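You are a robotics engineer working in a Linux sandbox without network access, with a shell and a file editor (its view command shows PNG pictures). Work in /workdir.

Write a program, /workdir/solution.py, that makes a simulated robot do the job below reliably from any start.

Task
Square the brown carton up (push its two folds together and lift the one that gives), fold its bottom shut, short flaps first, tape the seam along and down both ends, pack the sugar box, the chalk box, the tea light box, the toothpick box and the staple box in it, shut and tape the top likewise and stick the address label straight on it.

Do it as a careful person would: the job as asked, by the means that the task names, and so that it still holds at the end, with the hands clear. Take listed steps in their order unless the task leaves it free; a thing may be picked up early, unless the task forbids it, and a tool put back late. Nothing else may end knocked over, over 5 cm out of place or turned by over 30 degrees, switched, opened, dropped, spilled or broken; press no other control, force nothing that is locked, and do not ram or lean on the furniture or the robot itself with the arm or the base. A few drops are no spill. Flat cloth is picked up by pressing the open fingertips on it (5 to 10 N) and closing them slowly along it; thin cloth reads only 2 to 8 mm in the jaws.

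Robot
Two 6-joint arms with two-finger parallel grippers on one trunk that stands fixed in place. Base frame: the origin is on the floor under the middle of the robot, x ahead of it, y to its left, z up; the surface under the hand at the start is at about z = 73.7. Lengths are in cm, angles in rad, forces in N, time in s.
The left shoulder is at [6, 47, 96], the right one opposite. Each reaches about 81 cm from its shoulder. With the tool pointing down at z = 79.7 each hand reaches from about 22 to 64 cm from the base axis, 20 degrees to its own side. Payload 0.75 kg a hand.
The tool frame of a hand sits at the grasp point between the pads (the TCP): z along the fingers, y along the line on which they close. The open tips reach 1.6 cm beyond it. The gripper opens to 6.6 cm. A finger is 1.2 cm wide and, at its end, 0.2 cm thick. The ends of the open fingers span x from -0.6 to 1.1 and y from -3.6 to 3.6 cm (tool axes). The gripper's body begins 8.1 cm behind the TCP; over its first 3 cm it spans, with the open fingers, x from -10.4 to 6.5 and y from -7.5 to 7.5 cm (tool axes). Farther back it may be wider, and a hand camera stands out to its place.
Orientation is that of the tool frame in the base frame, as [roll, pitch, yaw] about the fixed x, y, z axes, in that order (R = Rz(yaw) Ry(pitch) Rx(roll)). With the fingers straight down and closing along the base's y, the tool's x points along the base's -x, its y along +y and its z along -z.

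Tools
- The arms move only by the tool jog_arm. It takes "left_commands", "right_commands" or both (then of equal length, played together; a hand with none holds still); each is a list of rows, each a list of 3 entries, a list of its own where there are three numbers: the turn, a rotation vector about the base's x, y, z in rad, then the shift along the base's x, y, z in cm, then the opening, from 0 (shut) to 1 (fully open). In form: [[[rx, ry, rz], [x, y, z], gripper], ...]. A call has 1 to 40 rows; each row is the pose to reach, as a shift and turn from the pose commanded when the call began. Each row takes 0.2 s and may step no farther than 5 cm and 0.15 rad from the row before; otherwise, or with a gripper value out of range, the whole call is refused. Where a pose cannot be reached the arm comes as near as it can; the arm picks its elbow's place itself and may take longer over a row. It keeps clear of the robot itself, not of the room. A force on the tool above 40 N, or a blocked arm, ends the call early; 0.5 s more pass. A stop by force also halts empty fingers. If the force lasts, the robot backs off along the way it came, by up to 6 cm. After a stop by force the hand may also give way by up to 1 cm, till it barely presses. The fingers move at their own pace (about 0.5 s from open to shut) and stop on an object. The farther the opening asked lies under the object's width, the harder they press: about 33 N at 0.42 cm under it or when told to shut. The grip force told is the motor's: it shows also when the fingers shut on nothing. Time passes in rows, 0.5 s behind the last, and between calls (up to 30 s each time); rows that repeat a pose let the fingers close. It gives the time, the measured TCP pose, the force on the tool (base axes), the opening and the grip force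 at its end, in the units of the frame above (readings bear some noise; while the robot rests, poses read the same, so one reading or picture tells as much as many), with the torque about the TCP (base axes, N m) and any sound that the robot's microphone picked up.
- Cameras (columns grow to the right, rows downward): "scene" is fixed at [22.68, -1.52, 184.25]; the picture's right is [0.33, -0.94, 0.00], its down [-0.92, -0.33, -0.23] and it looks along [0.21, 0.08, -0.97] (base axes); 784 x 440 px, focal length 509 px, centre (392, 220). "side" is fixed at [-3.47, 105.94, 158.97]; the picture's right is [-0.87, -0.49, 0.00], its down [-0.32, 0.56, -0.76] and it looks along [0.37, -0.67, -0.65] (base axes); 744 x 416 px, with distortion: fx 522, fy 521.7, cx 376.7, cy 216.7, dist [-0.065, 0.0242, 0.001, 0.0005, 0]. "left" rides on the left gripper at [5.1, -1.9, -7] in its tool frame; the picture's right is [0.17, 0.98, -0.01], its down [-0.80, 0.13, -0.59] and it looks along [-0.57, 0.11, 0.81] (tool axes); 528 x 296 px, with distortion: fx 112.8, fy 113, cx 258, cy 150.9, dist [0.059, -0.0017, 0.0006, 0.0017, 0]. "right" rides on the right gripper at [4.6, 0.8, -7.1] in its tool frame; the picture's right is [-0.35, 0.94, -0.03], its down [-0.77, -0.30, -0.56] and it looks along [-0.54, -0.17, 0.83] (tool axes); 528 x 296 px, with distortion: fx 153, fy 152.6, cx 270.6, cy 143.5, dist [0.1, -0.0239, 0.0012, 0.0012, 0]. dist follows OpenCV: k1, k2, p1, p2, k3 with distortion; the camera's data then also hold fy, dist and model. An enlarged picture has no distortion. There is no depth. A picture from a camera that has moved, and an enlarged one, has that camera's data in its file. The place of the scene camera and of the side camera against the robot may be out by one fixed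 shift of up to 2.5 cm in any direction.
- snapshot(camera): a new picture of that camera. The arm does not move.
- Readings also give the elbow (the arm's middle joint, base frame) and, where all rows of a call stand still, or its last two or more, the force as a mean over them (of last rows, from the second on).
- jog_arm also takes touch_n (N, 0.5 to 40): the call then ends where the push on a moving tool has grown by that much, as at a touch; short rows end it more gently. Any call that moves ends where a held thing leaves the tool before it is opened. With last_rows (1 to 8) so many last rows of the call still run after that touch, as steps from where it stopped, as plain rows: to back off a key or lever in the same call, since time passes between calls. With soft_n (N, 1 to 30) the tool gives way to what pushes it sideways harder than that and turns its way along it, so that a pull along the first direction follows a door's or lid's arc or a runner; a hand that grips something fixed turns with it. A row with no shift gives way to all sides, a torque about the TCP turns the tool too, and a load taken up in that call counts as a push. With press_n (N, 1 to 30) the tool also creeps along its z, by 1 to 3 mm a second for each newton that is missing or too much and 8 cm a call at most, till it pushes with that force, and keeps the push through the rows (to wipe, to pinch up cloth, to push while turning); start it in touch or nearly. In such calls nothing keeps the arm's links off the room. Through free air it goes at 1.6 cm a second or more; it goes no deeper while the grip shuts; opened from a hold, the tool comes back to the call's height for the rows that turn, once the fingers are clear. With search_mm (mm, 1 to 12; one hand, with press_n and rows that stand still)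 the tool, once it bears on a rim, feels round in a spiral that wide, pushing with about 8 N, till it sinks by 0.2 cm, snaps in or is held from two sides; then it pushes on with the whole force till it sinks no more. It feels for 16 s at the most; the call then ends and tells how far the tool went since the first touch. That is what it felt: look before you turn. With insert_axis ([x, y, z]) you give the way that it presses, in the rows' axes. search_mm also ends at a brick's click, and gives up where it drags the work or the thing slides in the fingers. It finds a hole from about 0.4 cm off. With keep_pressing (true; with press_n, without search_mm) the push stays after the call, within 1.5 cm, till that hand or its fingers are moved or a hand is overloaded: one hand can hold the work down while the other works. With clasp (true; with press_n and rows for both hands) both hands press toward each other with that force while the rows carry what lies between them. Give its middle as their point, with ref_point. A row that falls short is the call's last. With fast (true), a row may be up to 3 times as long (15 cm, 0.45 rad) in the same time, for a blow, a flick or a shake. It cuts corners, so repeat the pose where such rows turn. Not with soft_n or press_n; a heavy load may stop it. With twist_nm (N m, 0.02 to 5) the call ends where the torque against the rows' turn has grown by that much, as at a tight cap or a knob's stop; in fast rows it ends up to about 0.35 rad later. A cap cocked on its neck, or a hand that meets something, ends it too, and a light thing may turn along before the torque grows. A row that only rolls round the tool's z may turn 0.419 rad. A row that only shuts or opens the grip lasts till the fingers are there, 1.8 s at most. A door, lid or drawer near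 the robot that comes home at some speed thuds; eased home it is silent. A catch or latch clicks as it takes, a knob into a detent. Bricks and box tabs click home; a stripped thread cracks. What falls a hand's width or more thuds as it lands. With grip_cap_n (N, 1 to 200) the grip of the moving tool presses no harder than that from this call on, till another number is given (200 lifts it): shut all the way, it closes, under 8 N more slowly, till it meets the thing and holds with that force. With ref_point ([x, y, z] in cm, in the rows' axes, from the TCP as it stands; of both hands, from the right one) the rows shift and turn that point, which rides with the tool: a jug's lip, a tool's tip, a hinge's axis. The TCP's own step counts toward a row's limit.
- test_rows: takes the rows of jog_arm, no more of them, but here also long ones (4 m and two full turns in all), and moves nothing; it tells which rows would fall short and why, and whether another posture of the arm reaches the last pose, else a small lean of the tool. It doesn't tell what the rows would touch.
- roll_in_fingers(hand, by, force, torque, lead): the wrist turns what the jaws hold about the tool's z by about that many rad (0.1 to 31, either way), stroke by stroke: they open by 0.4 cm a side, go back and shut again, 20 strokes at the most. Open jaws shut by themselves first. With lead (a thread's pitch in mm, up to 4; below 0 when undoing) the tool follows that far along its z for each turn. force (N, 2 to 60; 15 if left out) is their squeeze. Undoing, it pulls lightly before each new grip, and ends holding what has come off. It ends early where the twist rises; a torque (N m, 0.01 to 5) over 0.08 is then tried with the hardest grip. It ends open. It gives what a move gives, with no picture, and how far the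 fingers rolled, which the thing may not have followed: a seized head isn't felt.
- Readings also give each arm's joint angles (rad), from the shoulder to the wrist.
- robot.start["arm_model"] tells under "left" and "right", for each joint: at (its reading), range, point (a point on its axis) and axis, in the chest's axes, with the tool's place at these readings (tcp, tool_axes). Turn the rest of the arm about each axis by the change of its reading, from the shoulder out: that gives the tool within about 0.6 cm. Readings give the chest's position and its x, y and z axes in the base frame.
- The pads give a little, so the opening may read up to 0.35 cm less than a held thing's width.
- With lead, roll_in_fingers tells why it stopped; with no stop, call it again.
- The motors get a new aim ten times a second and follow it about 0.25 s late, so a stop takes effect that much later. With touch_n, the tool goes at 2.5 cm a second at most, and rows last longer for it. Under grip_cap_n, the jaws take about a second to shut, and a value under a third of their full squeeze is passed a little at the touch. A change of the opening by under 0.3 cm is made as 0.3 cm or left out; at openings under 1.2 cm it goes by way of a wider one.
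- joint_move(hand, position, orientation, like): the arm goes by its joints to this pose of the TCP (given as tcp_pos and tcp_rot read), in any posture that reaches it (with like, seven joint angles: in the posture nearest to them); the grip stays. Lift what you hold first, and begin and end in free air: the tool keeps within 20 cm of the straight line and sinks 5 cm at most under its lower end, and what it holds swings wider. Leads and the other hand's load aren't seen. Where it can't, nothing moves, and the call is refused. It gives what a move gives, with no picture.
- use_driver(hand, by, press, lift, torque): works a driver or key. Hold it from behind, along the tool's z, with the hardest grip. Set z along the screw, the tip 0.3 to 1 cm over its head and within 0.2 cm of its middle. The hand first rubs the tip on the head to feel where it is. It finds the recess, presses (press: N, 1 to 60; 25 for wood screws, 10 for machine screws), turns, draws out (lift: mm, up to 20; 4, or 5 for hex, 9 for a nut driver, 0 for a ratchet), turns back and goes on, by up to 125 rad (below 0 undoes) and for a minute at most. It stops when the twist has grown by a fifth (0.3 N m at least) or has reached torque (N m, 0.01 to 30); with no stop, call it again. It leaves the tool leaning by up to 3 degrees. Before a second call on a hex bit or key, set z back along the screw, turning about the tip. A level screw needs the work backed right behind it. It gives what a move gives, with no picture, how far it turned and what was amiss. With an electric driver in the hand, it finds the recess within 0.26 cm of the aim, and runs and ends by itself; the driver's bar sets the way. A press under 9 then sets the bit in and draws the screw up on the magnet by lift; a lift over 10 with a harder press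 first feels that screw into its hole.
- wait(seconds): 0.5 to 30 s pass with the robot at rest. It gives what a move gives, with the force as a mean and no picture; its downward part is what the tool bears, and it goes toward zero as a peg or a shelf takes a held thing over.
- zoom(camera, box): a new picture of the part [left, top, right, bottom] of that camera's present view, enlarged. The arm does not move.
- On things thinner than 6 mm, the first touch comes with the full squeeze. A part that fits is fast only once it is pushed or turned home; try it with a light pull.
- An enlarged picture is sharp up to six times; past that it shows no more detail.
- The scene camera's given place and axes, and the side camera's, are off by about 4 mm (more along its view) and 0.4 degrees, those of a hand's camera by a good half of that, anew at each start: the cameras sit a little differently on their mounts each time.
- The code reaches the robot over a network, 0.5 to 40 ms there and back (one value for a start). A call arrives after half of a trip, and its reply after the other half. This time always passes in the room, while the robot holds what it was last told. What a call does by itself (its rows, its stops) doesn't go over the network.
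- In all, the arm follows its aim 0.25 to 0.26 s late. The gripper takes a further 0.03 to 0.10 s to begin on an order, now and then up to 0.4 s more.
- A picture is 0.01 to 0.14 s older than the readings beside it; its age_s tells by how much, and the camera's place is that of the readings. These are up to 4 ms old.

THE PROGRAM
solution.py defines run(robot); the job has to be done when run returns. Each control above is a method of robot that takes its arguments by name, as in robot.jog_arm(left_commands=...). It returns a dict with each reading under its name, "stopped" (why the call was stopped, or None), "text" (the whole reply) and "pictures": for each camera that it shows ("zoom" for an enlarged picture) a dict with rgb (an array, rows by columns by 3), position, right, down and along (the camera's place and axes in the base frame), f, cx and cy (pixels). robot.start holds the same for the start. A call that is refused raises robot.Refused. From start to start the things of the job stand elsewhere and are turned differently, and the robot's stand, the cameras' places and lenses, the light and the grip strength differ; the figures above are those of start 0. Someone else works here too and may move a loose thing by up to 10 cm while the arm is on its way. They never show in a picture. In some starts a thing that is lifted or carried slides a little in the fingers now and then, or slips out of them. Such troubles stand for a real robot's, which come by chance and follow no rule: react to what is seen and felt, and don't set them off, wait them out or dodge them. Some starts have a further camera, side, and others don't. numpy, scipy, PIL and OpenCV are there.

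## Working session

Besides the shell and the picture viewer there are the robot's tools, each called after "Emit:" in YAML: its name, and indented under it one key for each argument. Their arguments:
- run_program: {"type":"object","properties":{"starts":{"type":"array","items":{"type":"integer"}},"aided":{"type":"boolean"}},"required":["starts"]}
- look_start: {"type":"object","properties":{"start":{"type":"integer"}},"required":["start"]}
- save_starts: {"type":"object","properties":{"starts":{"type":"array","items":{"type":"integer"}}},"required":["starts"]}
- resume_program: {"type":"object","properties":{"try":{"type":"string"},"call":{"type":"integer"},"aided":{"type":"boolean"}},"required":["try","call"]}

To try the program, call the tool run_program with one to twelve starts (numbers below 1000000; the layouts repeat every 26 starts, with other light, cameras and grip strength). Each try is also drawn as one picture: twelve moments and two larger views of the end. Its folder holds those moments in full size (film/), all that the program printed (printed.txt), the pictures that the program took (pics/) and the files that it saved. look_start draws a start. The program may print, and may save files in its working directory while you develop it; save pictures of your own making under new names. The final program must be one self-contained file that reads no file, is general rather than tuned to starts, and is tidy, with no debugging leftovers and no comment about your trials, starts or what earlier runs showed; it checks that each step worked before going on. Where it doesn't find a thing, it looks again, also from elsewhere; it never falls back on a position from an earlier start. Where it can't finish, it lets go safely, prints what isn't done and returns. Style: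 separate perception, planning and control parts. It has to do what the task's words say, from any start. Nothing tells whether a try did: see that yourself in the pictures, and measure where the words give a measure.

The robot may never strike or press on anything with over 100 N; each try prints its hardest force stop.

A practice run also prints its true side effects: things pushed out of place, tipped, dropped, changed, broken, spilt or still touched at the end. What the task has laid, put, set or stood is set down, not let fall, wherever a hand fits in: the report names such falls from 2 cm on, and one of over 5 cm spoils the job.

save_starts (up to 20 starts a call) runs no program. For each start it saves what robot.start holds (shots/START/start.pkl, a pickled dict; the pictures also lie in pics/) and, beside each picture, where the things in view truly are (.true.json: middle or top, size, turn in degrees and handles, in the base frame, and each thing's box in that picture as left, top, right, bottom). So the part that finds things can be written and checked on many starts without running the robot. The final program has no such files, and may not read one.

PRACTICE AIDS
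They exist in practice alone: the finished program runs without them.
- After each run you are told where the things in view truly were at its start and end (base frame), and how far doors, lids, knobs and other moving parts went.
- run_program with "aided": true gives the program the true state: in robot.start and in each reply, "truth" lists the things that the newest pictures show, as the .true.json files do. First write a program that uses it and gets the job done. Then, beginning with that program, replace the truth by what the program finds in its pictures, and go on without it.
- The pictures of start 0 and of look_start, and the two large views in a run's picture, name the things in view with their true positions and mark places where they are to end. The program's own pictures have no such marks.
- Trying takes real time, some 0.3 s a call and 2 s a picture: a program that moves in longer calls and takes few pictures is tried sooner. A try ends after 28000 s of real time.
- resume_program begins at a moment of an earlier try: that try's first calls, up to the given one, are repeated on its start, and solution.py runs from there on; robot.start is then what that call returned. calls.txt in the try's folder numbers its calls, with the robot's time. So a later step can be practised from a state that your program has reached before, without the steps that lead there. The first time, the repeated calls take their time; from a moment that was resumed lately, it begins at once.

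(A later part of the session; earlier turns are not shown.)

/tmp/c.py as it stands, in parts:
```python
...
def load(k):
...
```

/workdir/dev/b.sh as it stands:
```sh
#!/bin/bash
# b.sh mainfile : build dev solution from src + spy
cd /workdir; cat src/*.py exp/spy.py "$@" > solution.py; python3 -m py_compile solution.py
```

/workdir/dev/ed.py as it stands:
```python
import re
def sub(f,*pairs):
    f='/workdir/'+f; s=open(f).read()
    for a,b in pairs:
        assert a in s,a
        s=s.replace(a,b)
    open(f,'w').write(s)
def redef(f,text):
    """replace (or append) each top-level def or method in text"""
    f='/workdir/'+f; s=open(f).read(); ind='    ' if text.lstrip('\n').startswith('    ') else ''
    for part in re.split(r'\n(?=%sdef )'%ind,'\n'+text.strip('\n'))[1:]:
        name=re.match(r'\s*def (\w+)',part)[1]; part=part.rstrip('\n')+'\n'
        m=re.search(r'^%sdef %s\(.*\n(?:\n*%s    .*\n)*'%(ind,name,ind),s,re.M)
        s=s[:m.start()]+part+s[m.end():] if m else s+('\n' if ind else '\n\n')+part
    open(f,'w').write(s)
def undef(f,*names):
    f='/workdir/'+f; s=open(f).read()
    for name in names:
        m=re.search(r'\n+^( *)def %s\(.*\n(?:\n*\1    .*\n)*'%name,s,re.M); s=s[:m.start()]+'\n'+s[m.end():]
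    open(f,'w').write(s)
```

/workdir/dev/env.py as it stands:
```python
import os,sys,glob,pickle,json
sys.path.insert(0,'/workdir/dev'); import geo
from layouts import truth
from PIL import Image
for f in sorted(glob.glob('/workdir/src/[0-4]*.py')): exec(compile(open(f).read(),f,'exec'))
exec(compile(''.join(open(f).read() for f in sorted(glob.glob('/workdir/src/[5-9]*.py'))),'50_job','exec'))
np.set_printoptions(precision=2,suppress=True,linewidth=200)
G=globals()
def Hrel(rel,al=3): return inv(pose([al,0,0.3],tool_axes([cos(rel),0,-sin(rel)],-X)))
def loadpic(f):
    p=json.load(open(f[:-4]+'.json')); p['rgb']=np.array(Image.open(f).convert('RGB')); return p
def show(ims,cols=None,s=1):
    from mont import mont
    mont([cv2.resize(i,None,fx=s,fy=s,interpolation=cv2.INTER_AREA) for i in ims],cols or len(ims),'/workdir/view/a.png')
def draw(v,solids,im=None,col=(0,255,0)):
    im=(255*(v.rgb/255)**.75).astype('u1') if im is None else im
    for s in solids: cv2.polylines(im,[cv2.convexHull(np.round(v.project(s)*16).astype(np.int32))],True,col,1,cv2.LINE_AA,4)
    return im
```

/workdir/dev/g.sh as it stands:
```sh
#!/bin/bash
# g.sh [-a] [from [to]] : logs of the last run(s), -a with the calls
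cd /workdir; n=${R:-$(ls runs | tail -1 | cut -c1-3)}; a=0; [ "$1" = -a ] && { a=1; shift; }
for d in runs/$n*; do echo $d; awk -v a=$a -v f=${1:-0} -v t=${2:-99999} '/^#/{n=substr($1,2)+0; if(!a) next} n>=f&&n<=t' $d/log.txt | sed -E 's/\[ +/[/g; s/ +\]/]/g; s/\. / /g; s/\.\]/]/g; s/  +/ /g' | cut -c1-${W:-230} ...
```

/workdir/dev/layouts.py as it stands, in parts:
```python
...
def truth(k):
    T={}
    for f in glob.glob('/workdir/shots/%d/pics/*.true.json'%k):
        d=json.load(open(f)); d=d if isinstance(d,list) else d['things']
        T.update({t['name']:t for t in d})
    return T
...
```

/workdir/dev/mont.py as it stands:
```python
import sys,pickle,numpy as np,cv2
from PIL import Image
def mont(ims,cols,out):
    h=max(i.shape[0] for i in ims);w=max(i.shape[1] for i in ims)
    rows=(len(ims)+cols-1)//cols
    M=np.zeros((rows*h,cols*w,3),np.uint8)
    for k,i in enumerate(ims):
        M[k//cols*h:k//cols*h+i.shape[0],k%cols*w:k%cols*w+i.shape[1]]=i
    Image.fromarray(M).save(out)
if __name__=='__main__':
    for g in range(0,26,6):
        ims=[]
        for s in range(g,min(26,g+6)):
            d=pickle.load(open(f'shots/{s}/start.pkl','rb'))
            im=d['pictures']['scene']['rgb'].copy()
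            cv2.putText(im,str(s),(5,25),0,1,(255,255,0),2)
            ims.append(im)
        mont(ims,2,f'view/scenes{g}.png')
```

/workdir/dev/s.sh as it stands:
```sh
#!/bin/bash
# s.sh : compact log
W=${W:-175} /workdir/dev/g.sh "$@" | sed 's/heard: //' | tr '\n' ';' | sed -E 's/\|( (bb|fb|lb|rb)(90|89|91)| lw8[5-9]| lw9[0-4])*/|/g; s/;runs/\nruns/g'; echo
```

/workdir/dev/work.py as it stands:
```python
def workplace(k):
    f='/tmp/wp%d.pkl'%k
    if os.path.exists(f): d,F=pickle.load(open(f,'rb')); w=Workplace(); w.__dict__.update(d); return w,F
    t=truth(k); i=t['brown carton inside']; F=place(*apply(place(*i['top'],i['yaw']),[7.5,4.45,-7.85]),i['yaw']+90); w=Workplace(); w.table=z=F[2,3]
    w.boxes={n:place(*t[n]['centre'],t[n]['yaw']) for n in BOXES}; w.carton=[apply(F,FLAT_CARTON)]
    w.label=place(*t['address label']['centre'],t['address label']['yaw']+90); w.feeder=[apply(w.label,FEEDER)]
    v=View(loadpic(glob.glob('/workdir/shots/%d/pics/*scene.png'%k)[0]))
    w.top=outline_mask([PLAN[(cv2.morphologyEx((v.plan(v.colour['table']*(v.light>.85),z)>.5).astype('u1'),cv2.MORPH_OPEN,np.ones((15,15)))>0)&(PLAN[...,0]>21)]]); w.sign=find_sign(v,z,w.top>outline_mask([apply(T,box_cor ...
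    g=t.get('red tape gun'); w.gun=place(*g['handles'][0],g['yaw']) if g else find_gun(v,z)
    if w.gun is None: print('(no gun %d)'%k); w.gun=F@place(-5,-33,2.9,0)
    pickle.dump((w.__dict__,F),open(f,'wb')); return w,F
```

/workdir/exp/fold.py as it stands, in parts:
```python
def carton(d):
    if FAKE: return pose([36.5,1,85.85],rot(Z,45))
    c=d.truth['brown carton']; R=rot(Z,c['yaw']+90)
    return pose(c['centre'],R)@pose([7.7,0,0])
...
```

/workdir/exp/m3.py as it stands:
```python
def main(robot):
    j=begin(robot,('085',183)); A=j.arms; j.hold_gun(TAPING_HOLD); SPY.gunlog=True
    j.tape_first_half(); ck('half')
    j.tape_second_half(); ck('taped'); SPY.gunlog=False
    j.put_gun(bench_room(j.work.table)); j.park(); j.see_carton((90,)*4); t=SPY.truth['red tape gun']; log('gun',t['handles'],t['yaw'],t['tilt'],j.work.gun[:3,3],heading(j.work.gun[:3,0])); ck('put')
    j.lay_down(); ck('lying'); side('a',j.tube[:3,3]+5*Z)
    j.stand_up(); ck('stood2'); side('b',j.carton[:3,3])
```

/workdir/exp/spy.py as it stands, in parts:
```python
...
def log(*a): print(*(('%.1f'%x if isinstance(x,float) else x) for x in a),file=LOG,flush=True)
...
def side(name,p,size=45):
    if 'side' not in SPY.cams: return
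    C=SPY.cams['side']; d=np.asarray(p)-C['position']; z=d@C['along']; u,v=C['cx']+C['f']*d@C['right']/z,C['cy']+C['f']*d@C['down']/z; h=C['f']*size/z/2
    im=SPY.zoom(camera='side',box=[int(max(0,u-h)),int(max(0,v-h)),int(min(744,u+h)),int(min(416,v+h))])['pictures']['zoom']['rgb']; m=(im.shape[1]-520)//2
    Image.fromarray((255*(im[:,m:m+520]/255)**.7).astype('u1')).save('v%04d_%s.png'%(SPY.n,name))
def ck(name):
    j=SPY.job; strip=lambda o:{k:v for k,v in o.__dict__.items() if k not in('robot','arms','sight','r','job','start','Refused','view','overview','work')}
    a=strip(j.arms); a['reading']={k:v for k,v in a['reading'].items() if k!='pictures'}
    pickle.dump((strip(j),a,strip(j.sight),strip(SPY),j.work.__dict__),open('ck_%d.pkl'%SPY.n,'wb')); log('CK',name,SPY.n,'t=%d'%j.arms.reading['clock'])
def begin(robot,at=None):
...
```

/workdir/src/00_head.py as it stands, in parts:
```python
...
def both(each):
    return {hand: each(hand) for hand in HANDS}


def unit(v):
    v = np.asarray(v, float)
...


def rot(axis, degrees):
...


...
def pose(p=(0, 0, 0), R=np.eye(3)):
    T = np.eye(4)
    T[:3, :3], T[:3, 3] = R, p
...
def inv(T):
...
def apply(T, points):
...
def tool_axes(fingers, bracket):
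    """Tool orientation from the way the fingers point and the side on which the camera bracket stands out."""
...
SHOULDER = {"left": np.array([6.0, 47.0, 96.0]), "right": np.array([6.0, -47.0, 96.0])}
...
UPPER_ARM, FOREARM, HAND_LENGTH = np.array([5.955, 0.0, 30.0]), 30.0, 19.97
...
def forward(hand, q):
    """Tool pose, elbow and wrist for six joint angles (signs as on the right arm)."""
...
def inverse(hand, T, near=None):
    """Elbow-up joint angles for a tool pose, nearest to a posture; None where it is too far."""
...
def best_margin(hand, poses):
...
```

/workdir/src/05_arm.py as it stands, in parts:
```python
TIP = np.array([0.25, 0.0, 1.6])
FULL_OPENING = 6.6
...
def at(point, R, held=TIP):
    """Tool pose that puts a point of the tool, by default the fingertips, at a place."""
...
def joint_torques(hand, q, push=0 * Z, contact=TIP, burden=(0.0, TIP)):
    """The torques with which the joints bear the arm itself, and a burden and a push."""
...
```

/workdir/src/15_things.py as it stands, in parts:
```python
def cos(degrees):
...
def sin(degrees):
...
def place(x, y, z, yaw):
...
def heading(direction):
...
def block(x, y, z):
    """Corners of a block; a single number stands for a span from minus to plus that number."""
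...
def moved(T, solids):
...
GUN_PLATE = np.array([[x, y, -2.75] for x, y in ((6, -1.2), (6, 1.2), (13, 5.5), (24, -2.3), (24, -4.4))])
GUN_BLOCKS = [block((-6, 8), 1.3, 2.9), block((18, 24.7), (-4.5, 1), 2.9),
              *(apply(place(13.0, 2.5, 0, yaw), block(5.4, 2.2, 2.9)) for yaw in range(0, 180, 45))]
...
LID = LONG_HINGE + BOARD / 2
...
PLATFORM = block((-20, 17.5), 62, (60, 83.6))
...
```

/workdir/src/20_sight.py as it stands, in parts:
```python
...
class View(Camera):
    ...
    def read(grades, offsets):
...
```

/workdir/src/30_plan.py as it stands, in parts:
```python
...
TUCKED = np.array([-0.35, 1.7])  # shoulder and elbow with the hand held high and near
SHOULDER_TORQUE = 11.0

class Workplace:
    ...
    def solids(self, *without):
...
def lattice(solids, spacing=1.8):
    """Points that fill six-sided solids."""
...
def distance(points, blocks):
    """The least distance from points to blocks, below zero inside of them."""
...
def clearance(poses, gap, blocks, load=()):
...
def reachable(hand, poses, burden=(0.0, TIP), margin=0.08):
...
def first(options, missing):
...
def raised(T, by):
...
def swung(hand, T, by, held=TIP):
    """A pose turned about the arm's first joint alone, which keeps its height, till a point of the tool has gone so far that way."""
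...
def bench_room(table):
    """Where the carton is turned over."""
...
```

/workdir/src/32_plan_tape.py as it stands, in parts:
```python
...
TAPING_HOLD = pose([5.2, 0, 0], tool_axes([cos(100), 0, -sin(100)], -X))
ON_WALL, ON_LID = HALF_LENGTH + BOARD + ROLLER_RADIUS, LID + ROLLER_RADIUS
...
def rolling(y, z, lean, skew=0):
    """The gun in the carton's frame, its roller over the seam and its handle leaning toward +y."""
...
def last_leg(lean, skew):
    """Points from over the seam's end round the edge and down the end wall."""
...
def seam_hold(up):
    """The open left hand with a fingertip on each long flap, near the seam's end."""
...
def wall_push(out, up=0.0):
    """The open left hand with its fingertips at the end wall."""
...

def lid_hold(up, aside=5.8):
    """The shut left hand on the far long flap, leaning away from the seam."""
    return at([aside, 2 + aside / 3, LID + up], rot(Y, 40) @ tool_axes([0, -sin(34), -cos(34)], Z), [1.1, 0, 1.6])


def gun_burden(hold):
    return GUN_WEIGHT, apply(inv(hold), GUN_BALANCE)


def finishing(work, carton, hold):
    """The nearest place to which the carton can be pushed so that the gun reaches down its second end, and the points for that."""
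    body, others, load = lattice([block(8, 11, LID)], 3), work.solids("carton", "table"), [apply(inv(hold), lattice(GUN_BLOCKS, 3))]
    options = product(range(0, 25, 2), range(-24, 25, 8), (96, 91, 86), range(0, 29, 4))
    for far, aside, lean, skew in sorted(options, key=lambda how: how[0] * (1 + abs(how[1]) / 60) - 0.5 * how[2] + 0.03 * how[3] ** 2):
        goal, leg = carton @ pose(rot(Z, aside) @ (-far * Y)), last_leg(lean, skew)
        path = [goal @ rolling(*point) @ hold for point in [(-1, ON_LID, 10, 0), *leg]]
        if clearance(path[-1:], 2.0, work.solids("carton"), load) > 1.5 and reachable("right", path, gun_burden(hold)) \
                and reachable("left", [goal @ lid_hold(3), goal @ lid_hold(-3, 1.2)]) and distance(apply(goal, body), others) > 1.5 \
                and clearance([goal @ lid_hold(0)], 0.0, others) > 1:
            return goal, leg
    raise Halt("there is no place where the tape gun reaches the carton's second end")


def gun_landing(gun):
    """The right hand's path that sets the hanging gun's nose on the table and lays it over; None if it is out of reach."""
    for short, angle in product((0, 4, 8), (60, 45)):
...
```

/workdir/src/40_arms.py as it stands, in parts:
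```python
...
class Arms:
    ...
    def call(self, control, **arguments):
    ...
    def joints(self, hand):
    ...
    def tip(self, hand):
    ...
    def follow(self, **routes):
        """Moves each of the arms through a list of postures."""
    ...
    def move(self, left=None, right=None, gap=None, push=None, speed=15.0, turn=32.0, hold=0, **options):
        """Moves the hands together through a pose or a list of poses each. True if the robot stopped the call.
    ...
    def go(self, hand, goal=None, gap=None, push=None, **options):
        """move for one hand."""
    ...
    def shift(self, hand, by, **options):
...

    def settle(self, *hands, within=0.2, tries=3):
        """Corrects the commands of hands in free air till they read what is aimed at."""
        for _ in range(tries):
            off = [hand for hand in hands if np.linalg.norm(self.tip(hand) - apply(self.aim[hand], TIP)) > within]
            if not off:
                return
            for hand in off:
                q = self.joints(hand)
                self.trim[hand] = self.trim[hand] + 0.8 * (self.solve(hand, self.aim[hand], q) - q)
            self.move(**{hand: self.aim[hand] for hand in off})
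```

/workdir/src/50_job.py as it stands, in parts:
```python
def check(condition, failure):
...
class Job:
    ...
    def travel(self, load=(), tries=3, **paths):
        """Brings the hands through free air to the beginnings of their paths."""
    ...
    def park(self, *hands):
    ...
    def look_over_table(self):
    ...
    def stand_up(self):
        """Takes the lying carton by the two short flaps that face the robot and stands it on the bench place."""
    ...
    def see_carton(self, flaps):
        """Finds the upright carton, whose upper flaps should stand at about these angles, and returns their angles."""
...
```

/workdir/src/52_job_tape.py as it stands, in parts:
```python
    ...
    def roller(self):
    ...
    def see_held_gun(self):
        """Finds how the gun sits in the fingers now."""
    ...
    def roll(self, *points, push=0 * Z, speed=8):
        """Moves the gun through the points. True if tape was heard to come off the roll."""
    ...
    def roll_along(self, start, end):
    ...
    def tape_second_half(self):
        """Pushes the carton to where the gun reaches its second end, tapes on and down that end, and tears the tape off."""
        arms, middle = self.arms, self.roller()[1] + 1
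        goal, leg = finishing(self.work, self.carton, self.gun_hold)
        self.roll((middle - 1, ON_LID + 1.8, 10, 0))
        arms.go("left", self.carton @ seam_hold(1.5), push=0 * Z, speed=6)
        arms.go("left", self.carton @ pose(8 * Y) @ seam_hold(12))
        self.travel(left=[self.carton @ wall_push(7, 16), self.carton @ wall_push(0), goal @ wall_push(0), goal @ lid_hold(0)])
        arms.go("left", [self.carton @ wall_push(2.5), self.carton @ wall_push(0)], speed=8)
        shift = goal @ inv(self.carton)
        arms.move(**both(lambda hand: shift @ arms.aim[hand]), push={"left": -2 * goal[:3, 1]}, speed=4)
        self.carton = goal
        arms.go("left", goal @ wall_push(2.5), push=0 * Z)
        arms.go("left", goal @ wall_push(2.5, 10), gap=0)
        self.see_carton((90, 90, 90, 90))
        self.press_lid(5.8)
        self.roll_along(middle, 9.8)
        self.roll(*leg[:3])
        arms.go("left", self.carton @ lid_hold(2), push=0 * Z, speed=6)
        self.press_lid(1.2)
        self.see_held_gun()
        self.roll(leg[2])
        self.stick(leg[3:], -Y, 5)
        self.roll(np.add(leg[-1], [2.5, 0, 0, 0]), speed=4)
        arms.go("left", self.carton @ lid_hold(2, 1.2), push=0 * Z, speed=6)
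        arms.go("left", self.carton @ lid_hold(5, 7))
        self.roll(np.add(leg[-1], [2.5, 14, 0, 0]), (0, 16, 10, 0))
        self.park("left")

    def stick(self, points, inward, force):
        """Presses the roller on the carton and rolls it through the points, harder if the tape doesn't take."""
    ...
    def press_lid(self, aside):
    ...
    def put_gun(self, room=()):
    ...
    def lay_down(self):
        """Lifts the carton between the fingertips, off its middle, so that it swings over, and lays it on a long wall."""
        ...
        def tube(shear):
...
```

```bash
cd /workdir && W=150 dev/g.sh -a 223 | cut -d'|' -f1; ls runs/088*/film; python3 dev/v.py c=2 s=0.8 'film/1[12]*'
```

```text
runs/088_start18
#223 r [19.1 19.1 94.6] e [-0.3 -0.2 -0.4] F [0 0 -1] o 2.2 R [-0.4 13.3 3.3] 
 !223 heard: rip
#224 l [41.7 3 94.3] e [0.1 -0 0] F [-1 0 -3] o 0.0 
#225 l [39.4 -1.4 92.6] e [-0.1 -0.1 0.3] F [0 -1 2] o 0.0 
#226 l [39.3 -1.3 92] e [-0.2 0 -0.3] F [-1 1 12] o 0.0 
#227 l [39.3 -1.4 92.1] e [-0.2 -0.1 -0.1] F [1 2 15] o 0.0 
 held#228 [5 0 0] rel101 tw0 ca-0 G[4.9 0.1 0.1] rel102 tw0 ca-0 R[-0.9 11.7 3] ln84
#229 r [18.9 19.9 94.7] e [0.1 -0.1 -0.4] F [-1 -6 -2] o 2.2 R [-0.1 13 3.5] 
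#230 r [19.3 19.1 93.9] e [-0.2 -0.2 -1] F [-3 13 -8] o 2.2 R [-0.4 12.1 2.6] 
 !230 heard: rip
#231 r [19.3 19.1 90.7] e [-0.2 -0.2 -0.4] F [-6 1 0] o 2.2 R [-0.4 12.1 -0.5] 
 !231 heard: rip
#232 r [17.3 21.1 90.9] e [-0.4 0.1 -0.3] F [-1 -7 -1] o 2.2 R [-0.3 15 -0.5] 
#233 l [39.3 -1.4 94.3] e [-0.2 -0.1 0] F [-2 0 -4] o 0.0 
#234 l [42.4 4.3 97.3] e [0.3 0.1 0] F [6 -4 -2] o 0.0 
#235 r [17.3 20.8 89.6] e [-23.6 23.3 -32] F [0 1 -3] o 2.2 R [-0.9 14.6 -0.5] 
 !235 stopped in row 6 (right hand): the arm was blocked; the commanded pose is now the measured
#236 
#237 l [10.1 75.8 105.2] e [0.1 -0.2 -0.8] F [1 4 1] o 0.0 
CK taped 237 t=504
#238 r [22.4 18.1 87.4] e [-21.1 49.4 -28.4] F [0 -8 1] o 2.2 
 !238 stopped in row 5 (right hand): the force on the tool passed its limit at 40 N (the reading
#239 
FAIL [('put_gun', 1681), ('travel', 1243), ('follow', 1144)] <run_path>.Halt: an arm was stopped on its way
00_404s.png
01_404s.png
02_426s.png
03_426s.png
04_453s.png
05_453s.png
06_477s.png
07_477s.png
08_505s.png
09_505s.png
10_507s.png
11_507s.png
/workdir/runs/088_start18 1
```

```bash
cd /workdir; python3 - <<'E'
exec(open('dev/env.py').read())
for run,f in(('086','p0242'),('088','p0228')):
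    pic,cor,grey,tr,fresh,rd,sol,P=pickle.load(open(glob.glob('runs/%s*/%s.pkl'%(run,f))[0],'rb'))
    q=np.delete(rd['right_joint angles'],2); print(q,sum(joint_torques('right',q,burden=gun_burden(TAPING_HOLD))),rd['right_elbow'],forward('right',q)[2],'L',np.delete(rd['left_joint angles'],2),rd['left_elbow'])
    T=pose([-1.6,1.6,-3.7])@forward('right',q)[0]; q=inverse('right',T,q); print(q,sum(joint_torques('right',q,burden=gun_burden(TAPING_HOLD))),apply(T@inv(TAPING_HOLD),[-6,0,0]),clearance([T],2.2,[PLATFORM]))
E
python3 dev/v.py c=2 s=0.8 'film/09*'
```

```text
[ 1.55  0.64  1.54  1.09 -0.69 -2.23] [  0.   -10.37  -5.03  -0.7   -0.89  -0.1 ] [6.4, -24.4, 116.59] [ 6.84  0.31 99.53] L [ 0.68  0.47  1.55  0.99  0.84 -0.48] [20.8, 35.2, 119.98]
[ 1.59  0.75  1.46  1.09 -0.73 -2.2 ] [  0.   -10.77  -4.89  -0.71  -0.93  -0.1 ] [ 9.4  25.97 93.41] 2.229713963586434
[ 1.53  0.66  1.51  1.07 -0.66 -2.25] [  0.   -10.52  -5.07  -0.67  -0.9   -0.1 ] [7.01, -23.89, 116.0] [ 8.1   0.81 99.1 ] L [ 0.76  0.48  1.57  1.08  0.68 -0.5 ] [19.79, 33.9, 119.9]
[ 1.56  0.78  1.43  1.07 -0.7  -2.22] [  0.   -10.9   -4.94  -0.68  -0.93  -0.1 ] [10.47 26.45 92.59] 1.7558375277097866
/workdir/runs/088_start18 1
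```

View /workdir/view/a.png

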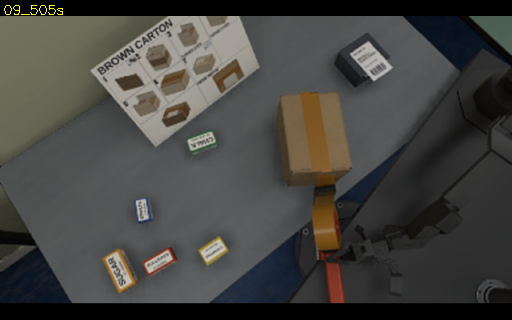

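```bash
cd /workdir; cat > /tmp/t.py <<'E'
exec(open('/workdir/dev/env.py').read()); exec(open('/workdir/dev/work.py').read())
hold=TAPING_HOLD; load=[apply(inv(hold), lattice(GUN_BLOCKS, 3))]; body=lattice([block(8, 11, LID)], 3)
for k in (8,21):
  w,F=workplace(k); w.gun=None; w.boxes={}; others=w.solids("carton","table")
  for foot in (12.65,5.4):
    for psi in (55,45,35,25,15):
      res=[]
      for x,y in product(range(32,56,2),range(-20,0,2)):
        g=place(x,y,w.table+foot,psi)
        if not (reachable("left", [g @ lid_hold(3), g @ lid_hold(-3, 1.2)]) and distance(apply(g,body),others)>1.5): continue
        for skew in range(0,37,4):
            T=g@rolling(ON_WALL,0.3,86,skew)@hold
            if inverse('right',T) is not None and clearance([T],2.0,w.solids('carton'),load)>1.5:
                if best_margin('right',[g@rolling(*p)@hold for p in [(-1,ON_LID,10,0),*last_leg(86,skew)]])>0.08: res.append((round(-sum(joint_torques('right',inverse('right',T),burden=gun_burden(hold)))[1],1),x,y,skew))
                break
      print(k,foot,psi,*['%.1f@%d,%d/%d'%min([r for r in res if r[3]<=s],default=(0,0,0,0)) for s in (12,20,28,36)])
E
python3 /tmp/t.py
```

```text
8 12.65 55 8.4@50,-14/0 6.8@40,-20/16 6.8@40,-20/16 6.8@40,-20/16
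8 12.65 45 8.8@46,-16/12 8.1@34,-18/16 8.1@34,-18/16 8.1@34,-18/16
8 12.65 35 10.1@44,-14/12 8.9@32,-18/16 8.9@32,-18/16 8.9@32,-18/16
8 12.65 25 11.2@40,-12/12 9.4@32,-20/16 9.4@32,-20/16 9.4@32,-20/16
8 12.65 15 11.8@36,-12/12 10.9@32,-16/16 10.9@32,-16/16 10.9@32,-16/16
8 5.4 55 0.0@0,0/0 0.0@0,0/0 0.0@0,0/0 0.0@0,0/0
8 5.4 45 0.0@0,0/0 10.5@50,-10/20 10.5@50,-10/20 10.5@50,-10/20
8 5.4 35 0.0@0,0/0 11.7@48,-8/20 11.3@46,-10/24 11.3@46,-10/24
8 5.4 25 0.0@0,0/0 11.9@42,-10/20 11.9@42,-10/20 11.9@42,-10/20
8 5.4 15 0.0@0,0/0 0.0@0,0/0 0.0@0,0/0 0.0@0,0/0
21 12.65 55 6.7@34,-20/12 6.7@34,-20/12 6.7@34,-20/12 6.7@34,-20/12
21 12.65 45 7.6@34,-20/12 7.6@34,-20/12 7.6@34,-20/12 7.6@34,-20/12
21 12.65 35 8.5@32,-20/12 8.5@32,-20/12 8.5@32,-20/12 8.5@32,-20/12
21 12.65 25 9.3@32,-20/12 9.3@32,-20/12 9.3@32,-20/12 9.3@32,-20/12
21 12.65 15 11.3@32,-14/12 11.3@32,-14/12 11.3@32,-14/12 11.3@32,-14/12
21 5.4 55 0.0@0,0/0 0.0@0,0/0 0.0@0,0/0 0.0@0,0/0
21 5.4 45 0.0@0,0/0 11.2@50,-6/20 11.2@50,-6/20 11.2@50,-6/20
21 5.4 35 0.0@0,0/0 11.2@46,-10/20 11.2@46,-10/20 11.2@46,-10/20
21 5.4 25 0.0@0,0/0 11.9@42,-10/20 11.9@42,-10/20 11.9@42,-10/20
21 5.4 15 0.0@0,0/0 0.0@0,0/0 0.0@0,0/0 0.0@0,0/0
```

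```bash
cd /workdir && python3 - <<'E'
exec(open('dev/ed.py').read())
redef('src/32_plan_tape.py','''
def tearing_off(tool, carton):
    """The right hand's way up from the carton's second end and back over it, on which the outstretched arm need not rise."""
    wrist = apply(tool, -HAND_LENGTH * Z)
    path = [pose(wrist, rot(carton[:3, 1], -angle)) @ pose(-wrist) @ tool for angle in range(8, 41, 8)]
    return path + [swung("right", path[-1], -by * carton[:3, 1]) for by in (5, 10, 15)]
''')
sub('src/52_job_tape.py',("""        self.roll(np.add(leg[-1], [2.5, 0, 0, 0]), speed=4)
        arms.go("left", self.carton @ lid_hold(2, 1.2), push=0 * Z, speed=6)
        arms.go("left", self.carton @ lid_hold(5, 7))
        self.roll(np.add(leg[-1], [2.5, 14, 0, 0]), (0, 16, 10, 0))
        self.park("left")
""","""        self.roll(np.add(leg[-1], [1, 0, 0, 0]), speed=4)
        arms.go("left", self.carton @ lid_hold(2, 1.2), push=0 * Z, speed=6)
        arms.go("left", self.carton @ pose([6, 8, 0]) @ lid_hold(20))
        self.park("left")
        arms.go("right", tearing_off(arms.aim["right"], self.carton), speed=8)
"""))
open('exp/m3.py','w').write('''def main(robot):
    j=begin(robot,('088',201)); A=j.arms
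    j.tape_second_half()
    tq=lambda:round(-sum(joint_torques('right',A.joints('right'),burden=A.burden['right']))[1],2)
    def lift():
        z=A.tip('right')[2]; t=tq(); A.shift('right',4*Z,speed=8); log('lift',t,tq(),A.tip('right')[2]-z)
    lift()
    for _ in range(3):
        d=unit((A.aim['right'][:3,3]-SHOULDER['right'])*[1,1,0]); A.shift('right',2*d-4*Z); lift()
    A.shift('right',-4*Z); A.call('wait',seconds=30); lift()
''')
E
dev/b.sh exp/m3.py
```

```text
(no output)
```

Emit:
resume_program:
  try: "088_start18"
  call: 201
  aided: false

```text
start 18: the program ran to its end; ended at 548 s after 46 calls; force stops 0; side effects: tape gun is still touched; picture: runs/089_start18/film.png
truly, at the start (base frame, cm): brown carton middle [46.1, 15.1, 74.1], turned -104.0 degrees; sugar box middle [58.1, 31.8, 75.7], turned 43.0 degrees; brown carton inside top [41.8, 16.2, 81.8], turned -104.0 degrees; chalk box middle [65.6, 15.1, 75.0], turned 61.0 degrees; tea light box middle [50.9, 48.5, 75.6], turned -110.0 degrees; toothpick box middle [45.1, 36.9, 75.6], turned 15.0 degrees; staple box middle [64.5, 41.4, 75.2], turned -37.0 degrees; address label middle [41.4, -36.5, 81.4], turned -104.0 degrees; brown carton back bottom flap middle [33.9, 2.7, 75.0], turned to 0.0 degrees (shut 90.0, open 0.0); brown carton back wall middle [42.5, 0.5, 75.0], turned to 178.0 degrees (shut 90.0, open 0.0); red tape gun middle [38.6, -18.1, 76.8], turned 13.0 degrees; brown carton front bottom flap middle [37.5, 17.2, 74.1], turned to 0.0 degrees (shut 90.0, open 0.0); brown carton back top flap middle [51.1, -1.6, 75.0], turned to 0.0 degrees (shut 90.0, open 0.0); brown carton left bottom flap middle [38.6, 20.1, 74.7], turned to 0.0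 degrees (shut 90.0, open 0.0); brown carton left wall middle [46.9, 18.0, 74.7], turned to 2.0 degrees (shut 90.0, open 0.0); brown carton front top flap middle [54.8, 12.9, 74.1], turned to 0.0 degrees (shut 90.0, open 0.0)
truly, at the end (base frame, cm): brown carton middle [34.2, -8.9, 86.6], turned -44.0 degrees; sugar box middle [57.5, 57.1, 75.7], turned -19.0 degrees; brown carton inside top [39.5, -3.3, 91.0], turned -44.0 degrees; chalk box middle [65.6, 15.1, 75.0], turned 61.0 degrees; tea light box middle [50.9, 48.5, 75.6], turned -110.0 degrees; toothpick box middle [41.3, 36.7, 75.6], turned 74.0 degrees; staple box middle [64.5, 41.4, 75.2], turned -37.0 degrees; address label middle [41.4, -36.5, 81.4], turned -104.0 degrees; red tape gun middle [38.3, 14.4, 102.1], turned -61.0 degrees; brown carton left bottom flap middle [34.6, 1.1, 91.2], turned to 90.0 degrees (shut 90.0, open 0.0); brown carton left wall middle [32.0, 3.9, 86.6], turned to 87.4 degrees (shut 90.0, open 0.0); brown carton back bottom flap middle [42.6, -1.0, 91.6], turned to 90.3 degrees (shut 90.0, open 0.0); brown carton back wall middle [45.3, 1.8, 86.6], turned to 92.6 degrees (shut 90.0, open 0.0); brown carton front bottom flap middle [36.8, -6.1, 91.6], turned to 90.3 degrees (shut 90.0, open 0.0); brown carton left top flap middle [32.0, 3.9, 78.1], turned to -0.0 degrees (shut 90.0, open 0.0); brown carton right bottom flap middle [44.8, -8.2, 91.2], turned to 90.0 degrees (shut 90.0, open 0.0)
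truly, parts that move: brown carton back bottom flap turns from 90 (shut) to 0 (open) degrees: 0 at the start, 0 to 90.3 on the way, 90.3 at the end; brown carton back wall turns from 90 (shut) to 0 (open) degrees: 178 at the start, 92.5 to 178 on the way, 92.6 at the end; brown carton front bottom flap turns from 90 (shut) to 0 (open) degrees: 0 at the start, 0 to 90.3 on the way, 90.3 at the end; brown carton back top flap turns from 90 (shut) to 0 (open) degrees: 0 at the start, 0 to 1.7 on the way, 0.2 at the end; brown carton left bottom flap turns from 90 (shut) to 0 (open) degrees: 0 at the start, 0 to 90 on the way, 90 at the end; brown carton left wall turns from 90 (shut) to 0 (open) degrees: 2 at the start, 2 to 87.5 on the way, 87.4 at the end; brown carton front top flap turns from 90 (shut) to 0 (open) degrees: 0 at the start, 0 to 0 on the way, 0 at the end; brown carton right bottom flap turns from 90 (shut) to 0 (open) degrees: 88.8 at the start, 88.8 to 90 on the way, 90 at the end
```

```bash
cd /workdir && W=150 dev/g.sh -a 231 | cut -d'|' -f1
```

```text
runs/089_start18
#231 r [19.5 19 90.7] e [-0.1 -0.2 -0.5] F [-5 1 -2] o 2.2 R [-0.3 12.1 -0.6] 
 !231 heard: rip
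#232 r [18.6 20 90.9] e [-0.4 0 -0.3] F [0 -5 -1] o 2.2 R [-0.4 13.5 -0.4] 
#233 l [39.6 -1.5 94.3] e [-0 -0 0.1] F [0 0 -3] o 0.0 
#234 l [40.3 12.7 112.3] e [0.1 -0.1 0] F [0 0 -3] o 0.0 
#235 l [10.1 76.1 105.8] e [0.1 0.1 -0.2] F [2 5 2] o 0.0 
#236 r [34.9 12.7 104.9] e [0.3 -0.2 -0.7] F [-1 -4 -3] o 2.2 R [4.2 -2.9 13.1] 
 !236 heard: snap
#237 r [34.9 12.8 109.2] e [0.3 -0.1 -0.3] F [1 2 -9] o 2.2 R [4.3 -2.8 17.4] 
lift 10.7 10.6 4.3
#238 r [35.5 14.6 105.1] e [0 -0 -0.4] F [-2 -6 -2] o 2.2 R [6.1 -2 13.3] 
#239 r [35.7 15.4 105.1] e [0.3 0.8 -4.4] F [6 16 -18] o 2.2 R [6.6 -1.7 14] 
lift 11.1 11.1 0.0
#240 r [36.4 16.5 105.2] e [0.1 -0 -0.3] F [-3 -7 -2] o 2.2 R [8 -1.4 13.4] 
#241 r [36.7 17.2 104.8] e [0.4 0.7 -4.7] F [5 17 -18] o 2.2 R [8.5 -1.2 13.7] 
lift 11.5 11.6 -0.4
#242 r [37.1 18.3 105.1] e [-0 0 -0.4] F [-2 -8 -2] o 2.2 R [9.8 -0.6 13.3] 
#243 r [37.5 18.9 104] e [0.4 0.6 -5.6] F [7 21 -20] o 2.2 R [10.2 -0.6 12.9] 
lift 11.9 11.9 -1.1
#244 r [37.4 19 103.8] e [0.3 0.7 -1.7] F [1 2 -4] o 2.2 R [10.3 -0.4 12.4] 
 !244 stopped in row 1 (right hand): the arm was blocked; the commanded pose is now the measured
#245 
#246 
#247 r [37.8 19.4 101.3] e [0.2 0.4 -5.7] F [6 20 -20] o 2.2 R [10.5 -0.4 10.3] 
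lift 11.9 11.9 -1.6
```

```bash
cd /workdir; python3 - <<'E'
exec(open('dev/ed.py').read())
sub('src/30_plan.py',("SHOULDER_TORQUE = 11.0","LIFTING_TORQUE, HOLDING_TORQUE = 10.5, 11.0  # N m at the shoulder"))
redef('src/30_plan.py','''
def reachable(hand, poses, burden=(0.0, TIP), margin=0.08, torque=LIFTING_TORQUE):
    return best_margin(hand, poses) > margin and all(shoulder_torque(hand, inverse(hand, T), burden) < torque for T in poses)
''')
redef('src/05_arm.py','''
def shoulder_torque(hand, q, burden):
    return abs(sum(joint_torques(hand, q, burden=burden))[1])
''')
sub('src/15_things.py',("block((-6, 8), 1.3, 2.9), block((18","block((-6, 6), 1.1, 1.6), block((6, 8), 1.3, 2.9), block((18"))
undef('src/32_plan_tape.py','finishing','last_leg')
redef('src/32_plan_tape.py','''
def lid_hold(up, aside=5.8):
    """The shut left hand on the far long flap, leaning away from the seam."""
    return at([aside, 1.5 + aside, LID + up], rot(Y, 40) @ tool_axes([0, -sin(34), -cos(34)], Z), [1.1, 0, 1.6])

def last_leg(work, carton, hold, room, torque):
    """Points from over the seam's end round the edge and down the end wall; None if the hand lacks the room or the strength."""
    load = [apply(inv(hold), lattice(GUN_BLOCKS, 3))]
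    for skew, lean in product(range(4, 29, 4), (96, 91, 86)):
        leg = [(11, ON_LID + 1.2, 14, 0), (13.6, 7.2, 60, skew), (ON_WALL + 1, 5, lean, skew), (ON_WALL, 5, lean, skew), (ON_WALL, 1, lean, skew)]
        path = [carton @ rolling(*point) @ hold for point in [(-1, ON_LID, 10, 0), *leg]]
        if clearance([raised(path[-1], -0.6)], 2.0, work.solids("carton"), load) > room and reachable("right", path, gun_burden(hold), torque=torque):
            return leg
    return None

def finishing_place(work, carton, hold):
    """The nearest place to which the carton can be pushed so that the gun reaches down its second end."""
    body, others = lattice([block(8, 11, LID)], 3), work.solids("carton", "table")
    pushes = sorted(product(range(2, 25, 2), range(-24, 25, 6)), key=lambda push: push[0] * (1 + abs(push[1]) / 60))
    goals = [carton @ pose(rot(Z, aside) @ (-far * Y)) for far, aside in pushes]
    goals = [goal for goal in goals if distance(apply(goal, body), others) > 1.2 and clearance([goal @ lid_hold(0)], 0.0, others) > 1
             and reachable("left", [goal @ lid_hold(3), goal @ lid_hold(-2, 2)])]
    return first((goal for torque, goal in product((9.6, 10.1, 10.4, 10.6, 10.8), goals) if last_leg(work, goal, hold, 1.5, torque)),
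                 "there is no place where the tape gun reaches the carton's second end")
''')
redef('src/52_job_tape.py','''
    def push_carton(self, goal):
        """Pushes the carton by its end wall, with the gun going along over it."""
        arms, shift = self.arms, goal @ inv(self.carton)
        arms.gap["left"] = FULL_OPENING
        self.travel(left=[self.carton @ wall_push(3, 12), self.carton @ wall_push(0), goal @ wall_push(0), goal @ lid_hold(0)])
        arms.go("left", [self.carton @ wall_push(1.5), self.carton @ wall_push(0)], speed=8)
        arms.move(**both(lambda hand: shift @ arms.aim[hand]), push={"left": -2 * goal[:3, 1]}, speed=4)
        arms.go("left", goal @ wall_push(1.5), push=0 * Z)
        arms.go("left", goal @ wall_push(3, 12), gap=0)
        self.carton = goal
        self.see_carton((90, 90, 90, 90))

    def tape_second_half(self):
        """Brings the carton to where the gun reaches its second end, tapes on and down that end, and tears the tape off."""
        arms, middle, leg = self.arms, self.roller()[1] + 1, None
        self.roll((middle - 1, ON_LID + 1.8, 10, 0))
        arms.go("left", self.carton @ seam_hold(1.5), push=0 * Z, speed=6)
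        arms.go("left", self.carton @ pose(8 * Y) @ seam_hold(12))
        self.travel(left=[self.carton @ wall_push(7, 14), self.carton @ wall_push(0), self.carton @ lid_hold(0)])
        for _ in range(3):
            if leg is None:
                self.push_carton(finishing_place(self.work, self.carton, self.gun_hold))
                leg = last_leg(self.work, self.carton, self.gun_hold, 0.8, HOLDING_TORQUE)
        check(leg, "the carton could not be pushed into the tape gun's reach")
        self.press_lid(5.8)
        self.roll_along(middle, 9.8)
        self.roll(*leg[:3])
        arms.go("left", self.carton @ lid_hold(2), push=0 * Z, speed=6)
        self.press_lid(2)
        self.see_held_gun()
        self.roll(leg[2])
        self.stick(leg[3:], -Y, 5)
        self.roll(np.add(leg[-1], [1, 0, 0, 0]), speed=4)
        arms.go("left", self.carton @ lid_hold(2, 2), push=0 * Z, speed=6)
        arms.go("left", self.carton @ lid_hold(20, 12))
        self.park("left")
        arms.go("right", tearing_off(arms.aim["right"], self.carton), speed=8)
        arms.draw_in("right")
''')
sub('src/40_arms.py',('''    def settle(''','''    def draw_in(self, hand):
        """Bends the elbow of an arm that is stretched too far to lift its burden."""
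        route = [self.joints(hand)]
        while shoulder_torque(hand, route[-1], self.burden[hand]) > LIFTING_TORQUE:
            route.append(route[-1] + [0, 0, 0.03, 0, 0, 0])
        if route[1:]:
            self.follow(**{hand: route})

    def settle('''))
E
cat > /tmp/t.py <<'E'
exec(open('/workdir/dev/env.py').read()); exec(open('/workdir/dev/work.py').read())
import time
hold=TAPING_HOLD
print('L-gun',[[round(clearance([lid_hold(0,a)],0.0,sum([moved(rolling(*p),GUN_BLOCKS) for p in P],[])),1) for P in ([(ON_WALL,z,86,s) for z in (1,5)],[(13.6,7.2,60,s),(12.3,7.4,37,s/2),(11,7.6,14,0),(7,6.4,10,0)])] for a in (5.8,2) for s in (12,28)])
for k in (5,8,10,18,19,21):
    w,F=workplace(k); w.gun=None; w.boxes={}
    for foot in (12.65,5.4):
        C=place(36,.5,w.table+foot,45); t=time.time()
        try: g=finishing_place(w,C,hold); l=last_leg(w,g,hold,0.8,11); print(k,foot,g[:2,3],l[-1],'%.1f'%shoulder_torque('right',inverse('right',g@rolling(*l[-1])@hold),gun_burden(hold)),'%.1fs'%(time.time()-t))
        except Halt as e: print(k,foot,e,time.time()-t)
E
python3 /tmp/t.py
```

```text
L-gun [[np.float64(1.5), np.float64(0.6)], [np.float64(0.2), np.float64(-0.3)], [np.float64(0.1), np.float64(-1.5)], [np.float64(0.4), np.float64(-1.5)]]
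5 12.65 [ 40.3 -10.7] (12.05, 1, 86, 4) 9.5 1.5s
5 5.4 [ 48.73 -12.23] (12.05, 1, 86, 16) 9.9 2.0s
8 12.65 [ 40.3 -10.7] (12.05, 1, 86, 12) 9.6 1.3s
8 5.4 [ 48.73 -12.23] (12.05, 1, 86, 20) 10.0 2.0s
10 12.65 [ 40.3 -10.7] (12.05, 1, 86, 4) 9.5 1.7s
10 5.4 [ 48.73 -12.23] (12.05, 1, 86, 12) 9.9 2.1s
18 12.65 [ 40.3 -10.7] (12.05, 1, 86, 4) 9.5 1.5s
18 5.4 [ 48.73 -12.23] (12.05, 1, 86, 16) 9.9 2.1s
19 12.65 [ 41.45 -10.19] (12.05, 1, 86, 4) 9.6 1.6s
19 5.4 [ 48.73 -12.23] (12.05, 1, 86, 12) 9.9 2.1s
21 12.65 [ 40.3 -10.7] (12.05, 1, 86, 8) 9.5 1.5s
21 5.4 [ 48.73 -12.23] (12.05, 1, 86, 16) 9.9 2.1s
```

```bash
cd /workdir && python3 - <<'E'
exec(open('dev/ed.py').read())
sub('src/32_plan_tape.py',("[aside, 1.5 + aside, LID + up]","[aside, 1 + aside, LID + up]"))
sub('src/52_job_tape.py',("""        self.roll(*leg[:3])
        arms.go("left", self.carton @ lid_hold(2), push=0 * Z, speed=6)
""","""        arms.go("left", self.carton @ lid_hold(2), push=0 * Z, speed=6)
        arms.shift("left", self.carton[:3, :3] @ [3, -4, 1])
        self.roll(*leg[:3])
"""))
open('exp/m3.py','w').write('''def main(robot):
    j=begin(robot,('088',201)); A=j.arms
    j.tape_second_half(); ck('taped'); SPY.gunlog=False
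    j.put_gun(bench_room(j.work.table)); j.park(); j.look_over_table(); t=SPY.truth['red tape gun']; log('gun',t['handles'],t['yaw'],t['tilt'],j.work.gun[:3,3],heading(j.work.gun[:3,0])); ck('put')
    j.lay_down(); ck('lying'); side('a',j.tube[:3,3]+5*Z)
    j.stand_up(); ck('stood2'); side('b',j.carton[:3,3])
''')
E
python3 dev/dry2.py 'j.work.boxes={};upright(j);j.take_gun();j.tape_first_half();j.tape_second_half();j.put_gun(bench_room(j.work.table));print(j.work.gun[:2,3]-j.gun_home[:2,3]);j.lay_down();j.stand_up()' 18; python3 dev/dry2.py 'j.work.boxes={};upright(j,5.3);j.take_gun();j.tape_first_half();j.tape_second_half();print(j.carton[:2,3])' 18 8 21 10;  dev/b.sh exp/m3.py
```

```text
[ -2.34 -23.64]
18 97 calls 221s
[ 48.73 -12.23]
18 69 calls 141s
[ 48.73 -12.23]
8 70 calls 140s push_carton/l/hit=0.7
[ 48.73 -12.23]
21 68 calls 135s
[ 48.73 -12.23]
10 71 calls 141s
```

Emit:
resume_program:
  try: "088_start18"
  call: 201
  aided: true

```text
start 18: the program ran to its end; ended at 555 s after 56 calls; force stops 0; side effects: none; picture: runs/090_start18/film.png
truly, at the start (base frame, cm): brown carton middle [46.1, 15.1, 74.1], turned -104.0 degrees; sugar box middle [58.1, 31.8, 75.7], turned 43.0 degrees; brown carton inside top [41.8, 16.2, 81.8], turned -104.0 degrees; chalk box middle [65.6, 15.1, 75.0], turned 61.0 degrees; tea light box middle [50.9, 48.5, 75.6], turned -110.0 degrees; toothpick box middle [45.1, 36.9, 75.6], turned 15.0 degrees; staple box middle [64.5, 41.4, 75.2], turned -37.0 degrees; address label middle [41.4, -36.5, 81.4], turned -104.0 degrees; brown carton back bottom flap middle [33.9, 2.7, 75.0], turned to 0.0 degrees (shut 90.0, open 0.0); brown carton back wall middle [42.5, 0.5, 75.0], turned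 to 178.0 degrees (shut 90.0, open 0.0); red tape gun middle [38.6, -18.1, 76.8], turned 13.0 degrees; brown carton front bottom flap middle [37.5, 17.2, 74.1], turned to 0.0 degrees (shut 90.0, open 0.0); brown carton back top flap middle [51.1, -1.6, 75.0], turned to 0.0 degrees (shut 90.0, open 0.0); brown carton left bottom flap middle [38.6, 20.1, 74.7], turned to 0.0 degrees (shut 90.0, open 0.0); brown carton left wall middle [46.9, 18.0, 74.7], turned to 2.0 degrees (shut 90.0, open 0.0); brown carton front top flap middle [54.8, 12.9, 74.1], turned to 0.0 degrees (shut 90.0, open 0.0)
truly, at the end (base frame, cm): brown carton middle [35.9, -15.4, 74.1], turned 6.0 degrees; sugar box middle [57.5, 57.1, 75.7], turned -19.0 degrees; chalk box middle [65.6, 15.1, 75.0], turned 61.0 degrees; tea light box middle [50.9, 48.5, 75.6], turned -110.0 degrees; toothpick box middle [41.3, 36.7, 75.6], turned 74.0 degrees; staple box middle [64.5, 41.4, 75.2], turned -37.0 degrees; address label middle [41.4, -36.5, 81.4], turned -104.0 degrees; brown carton back top flap middle [35.7, -6.5, 89.4], turned to 1.3 degrees (shut 90.0, open 0.0); brown carton back wall middle [36.6, -15.4, 89.5], turned to 92.6 degrees (shut 90.0, open 0.0); brown carton right bottom flap middle [43.6, -19.4, 81.9], turned to 90.0 degrees (shut 90.0, open 0.0); brown carton back bottom flap middle [37.1, -20.4, 85.6], turned to 90.3 degrees (shut 90.0, open 0.0); brown carton right wall middle [46.9, -14.3, 81.8], turned to 87.4 degrees (shut 90.0, open 0.0); brown carton left top flap middle [24.8, -8.0, 81.8], turned to -0.0 degrees (shut 90.0, open 0.0); brown carton right top flap middle [46.1, -5.9, 81.8], turned to -0.0 degrees (shut 90.0, open 0.0); brown carton left wall middle [25.6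, -16.5, 81.8], turned to 87.4 degrees (shut 90.0, open 0.0); brown carton front bottom flap middle [36.4, -20.5, 77.9], turned to 90.2 degrees (shut 90.0, open 0.0)
truly, parts that move: brown carton back bottom flap turns from 90 (shut) to 0 (open) degrees: 0 at the start, 0 to 90.3 on the way, 90.3 at the end; brown carton back wall turns from 90 (shut) to 0 (open) degrees: 178 at the start, 92.6 to 178 on the way, 92.6 at the end; brown carton front bottom flap turns from 90 (shut) to 0 (open) degrees: 0 at the start, 0 to 90.3 on the way, 90.2 at the end; brown carton back top flap turns from 90 (shut) to 0 (open) degrees: 0 at the start, 0 to 1.6 on the way, 1.3 at the end; brown carton left bottom flap turns from 90 (shut) to 0 (open) degrees: 0 at the start, 0 to 90 on the way, 90 at the end; brown carton left wall turns from 90 (shut) to 0 (open) degrees: 2 at the start, 2 to 87.4 on the way, 87.4 at the end; brown carton front top flap turns from 90 (shut) to 0 (open) degrees: 0 at the start, 0 to 0 on the way, 0 at the end; brown carton left top flap turns from 90 (shut) to 0 (open) degrees: -0 at the start, -0 to -0 on the way, -0 at the end
```

```bash
cd /workdir && dev/s.sh; python3 dev/v.py c=2 s=0.8 'v*_[ab]'
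```

```text
runs/090_start18; fit#211 [4.7 0.4] 4 [-3 0 0 0 0] err 0.2 0.4 -0 |; !221 rip; !222 rip; !223 rip; !226 rip; held#231 [5 0 -0] rel102 tw0 ca-0 G[5 0.1 0.1] rel102 tw0 ca-0 R[-0.3 12.2 4.1] ln84; !233 rip; !234 rip; !239 snap;CK taped 239 t=515;gun [[27.6, -41.2, 76.8]] 62.0 0 [27.7 -41 76.9] 61.6;CK put 253 t=546; fit#255 [-7.5 2.6] 48 [0 0 0 0 0] err 3.1 0.3 0 |; fit#257 [-7.7 2.2] 51 [-2 0 0 0 0] err 3.6 0.6 -3 |;FAIL [('lay_down', 1719), ('move', 1181), ('play', 1186), ('<genexpr>', 1186), ('commands', 1140), ('solve', 1115)] <run_path>.Halt: the left hand cannot reach [25 -11 99];
/workdir/runs/090_start18 0
```

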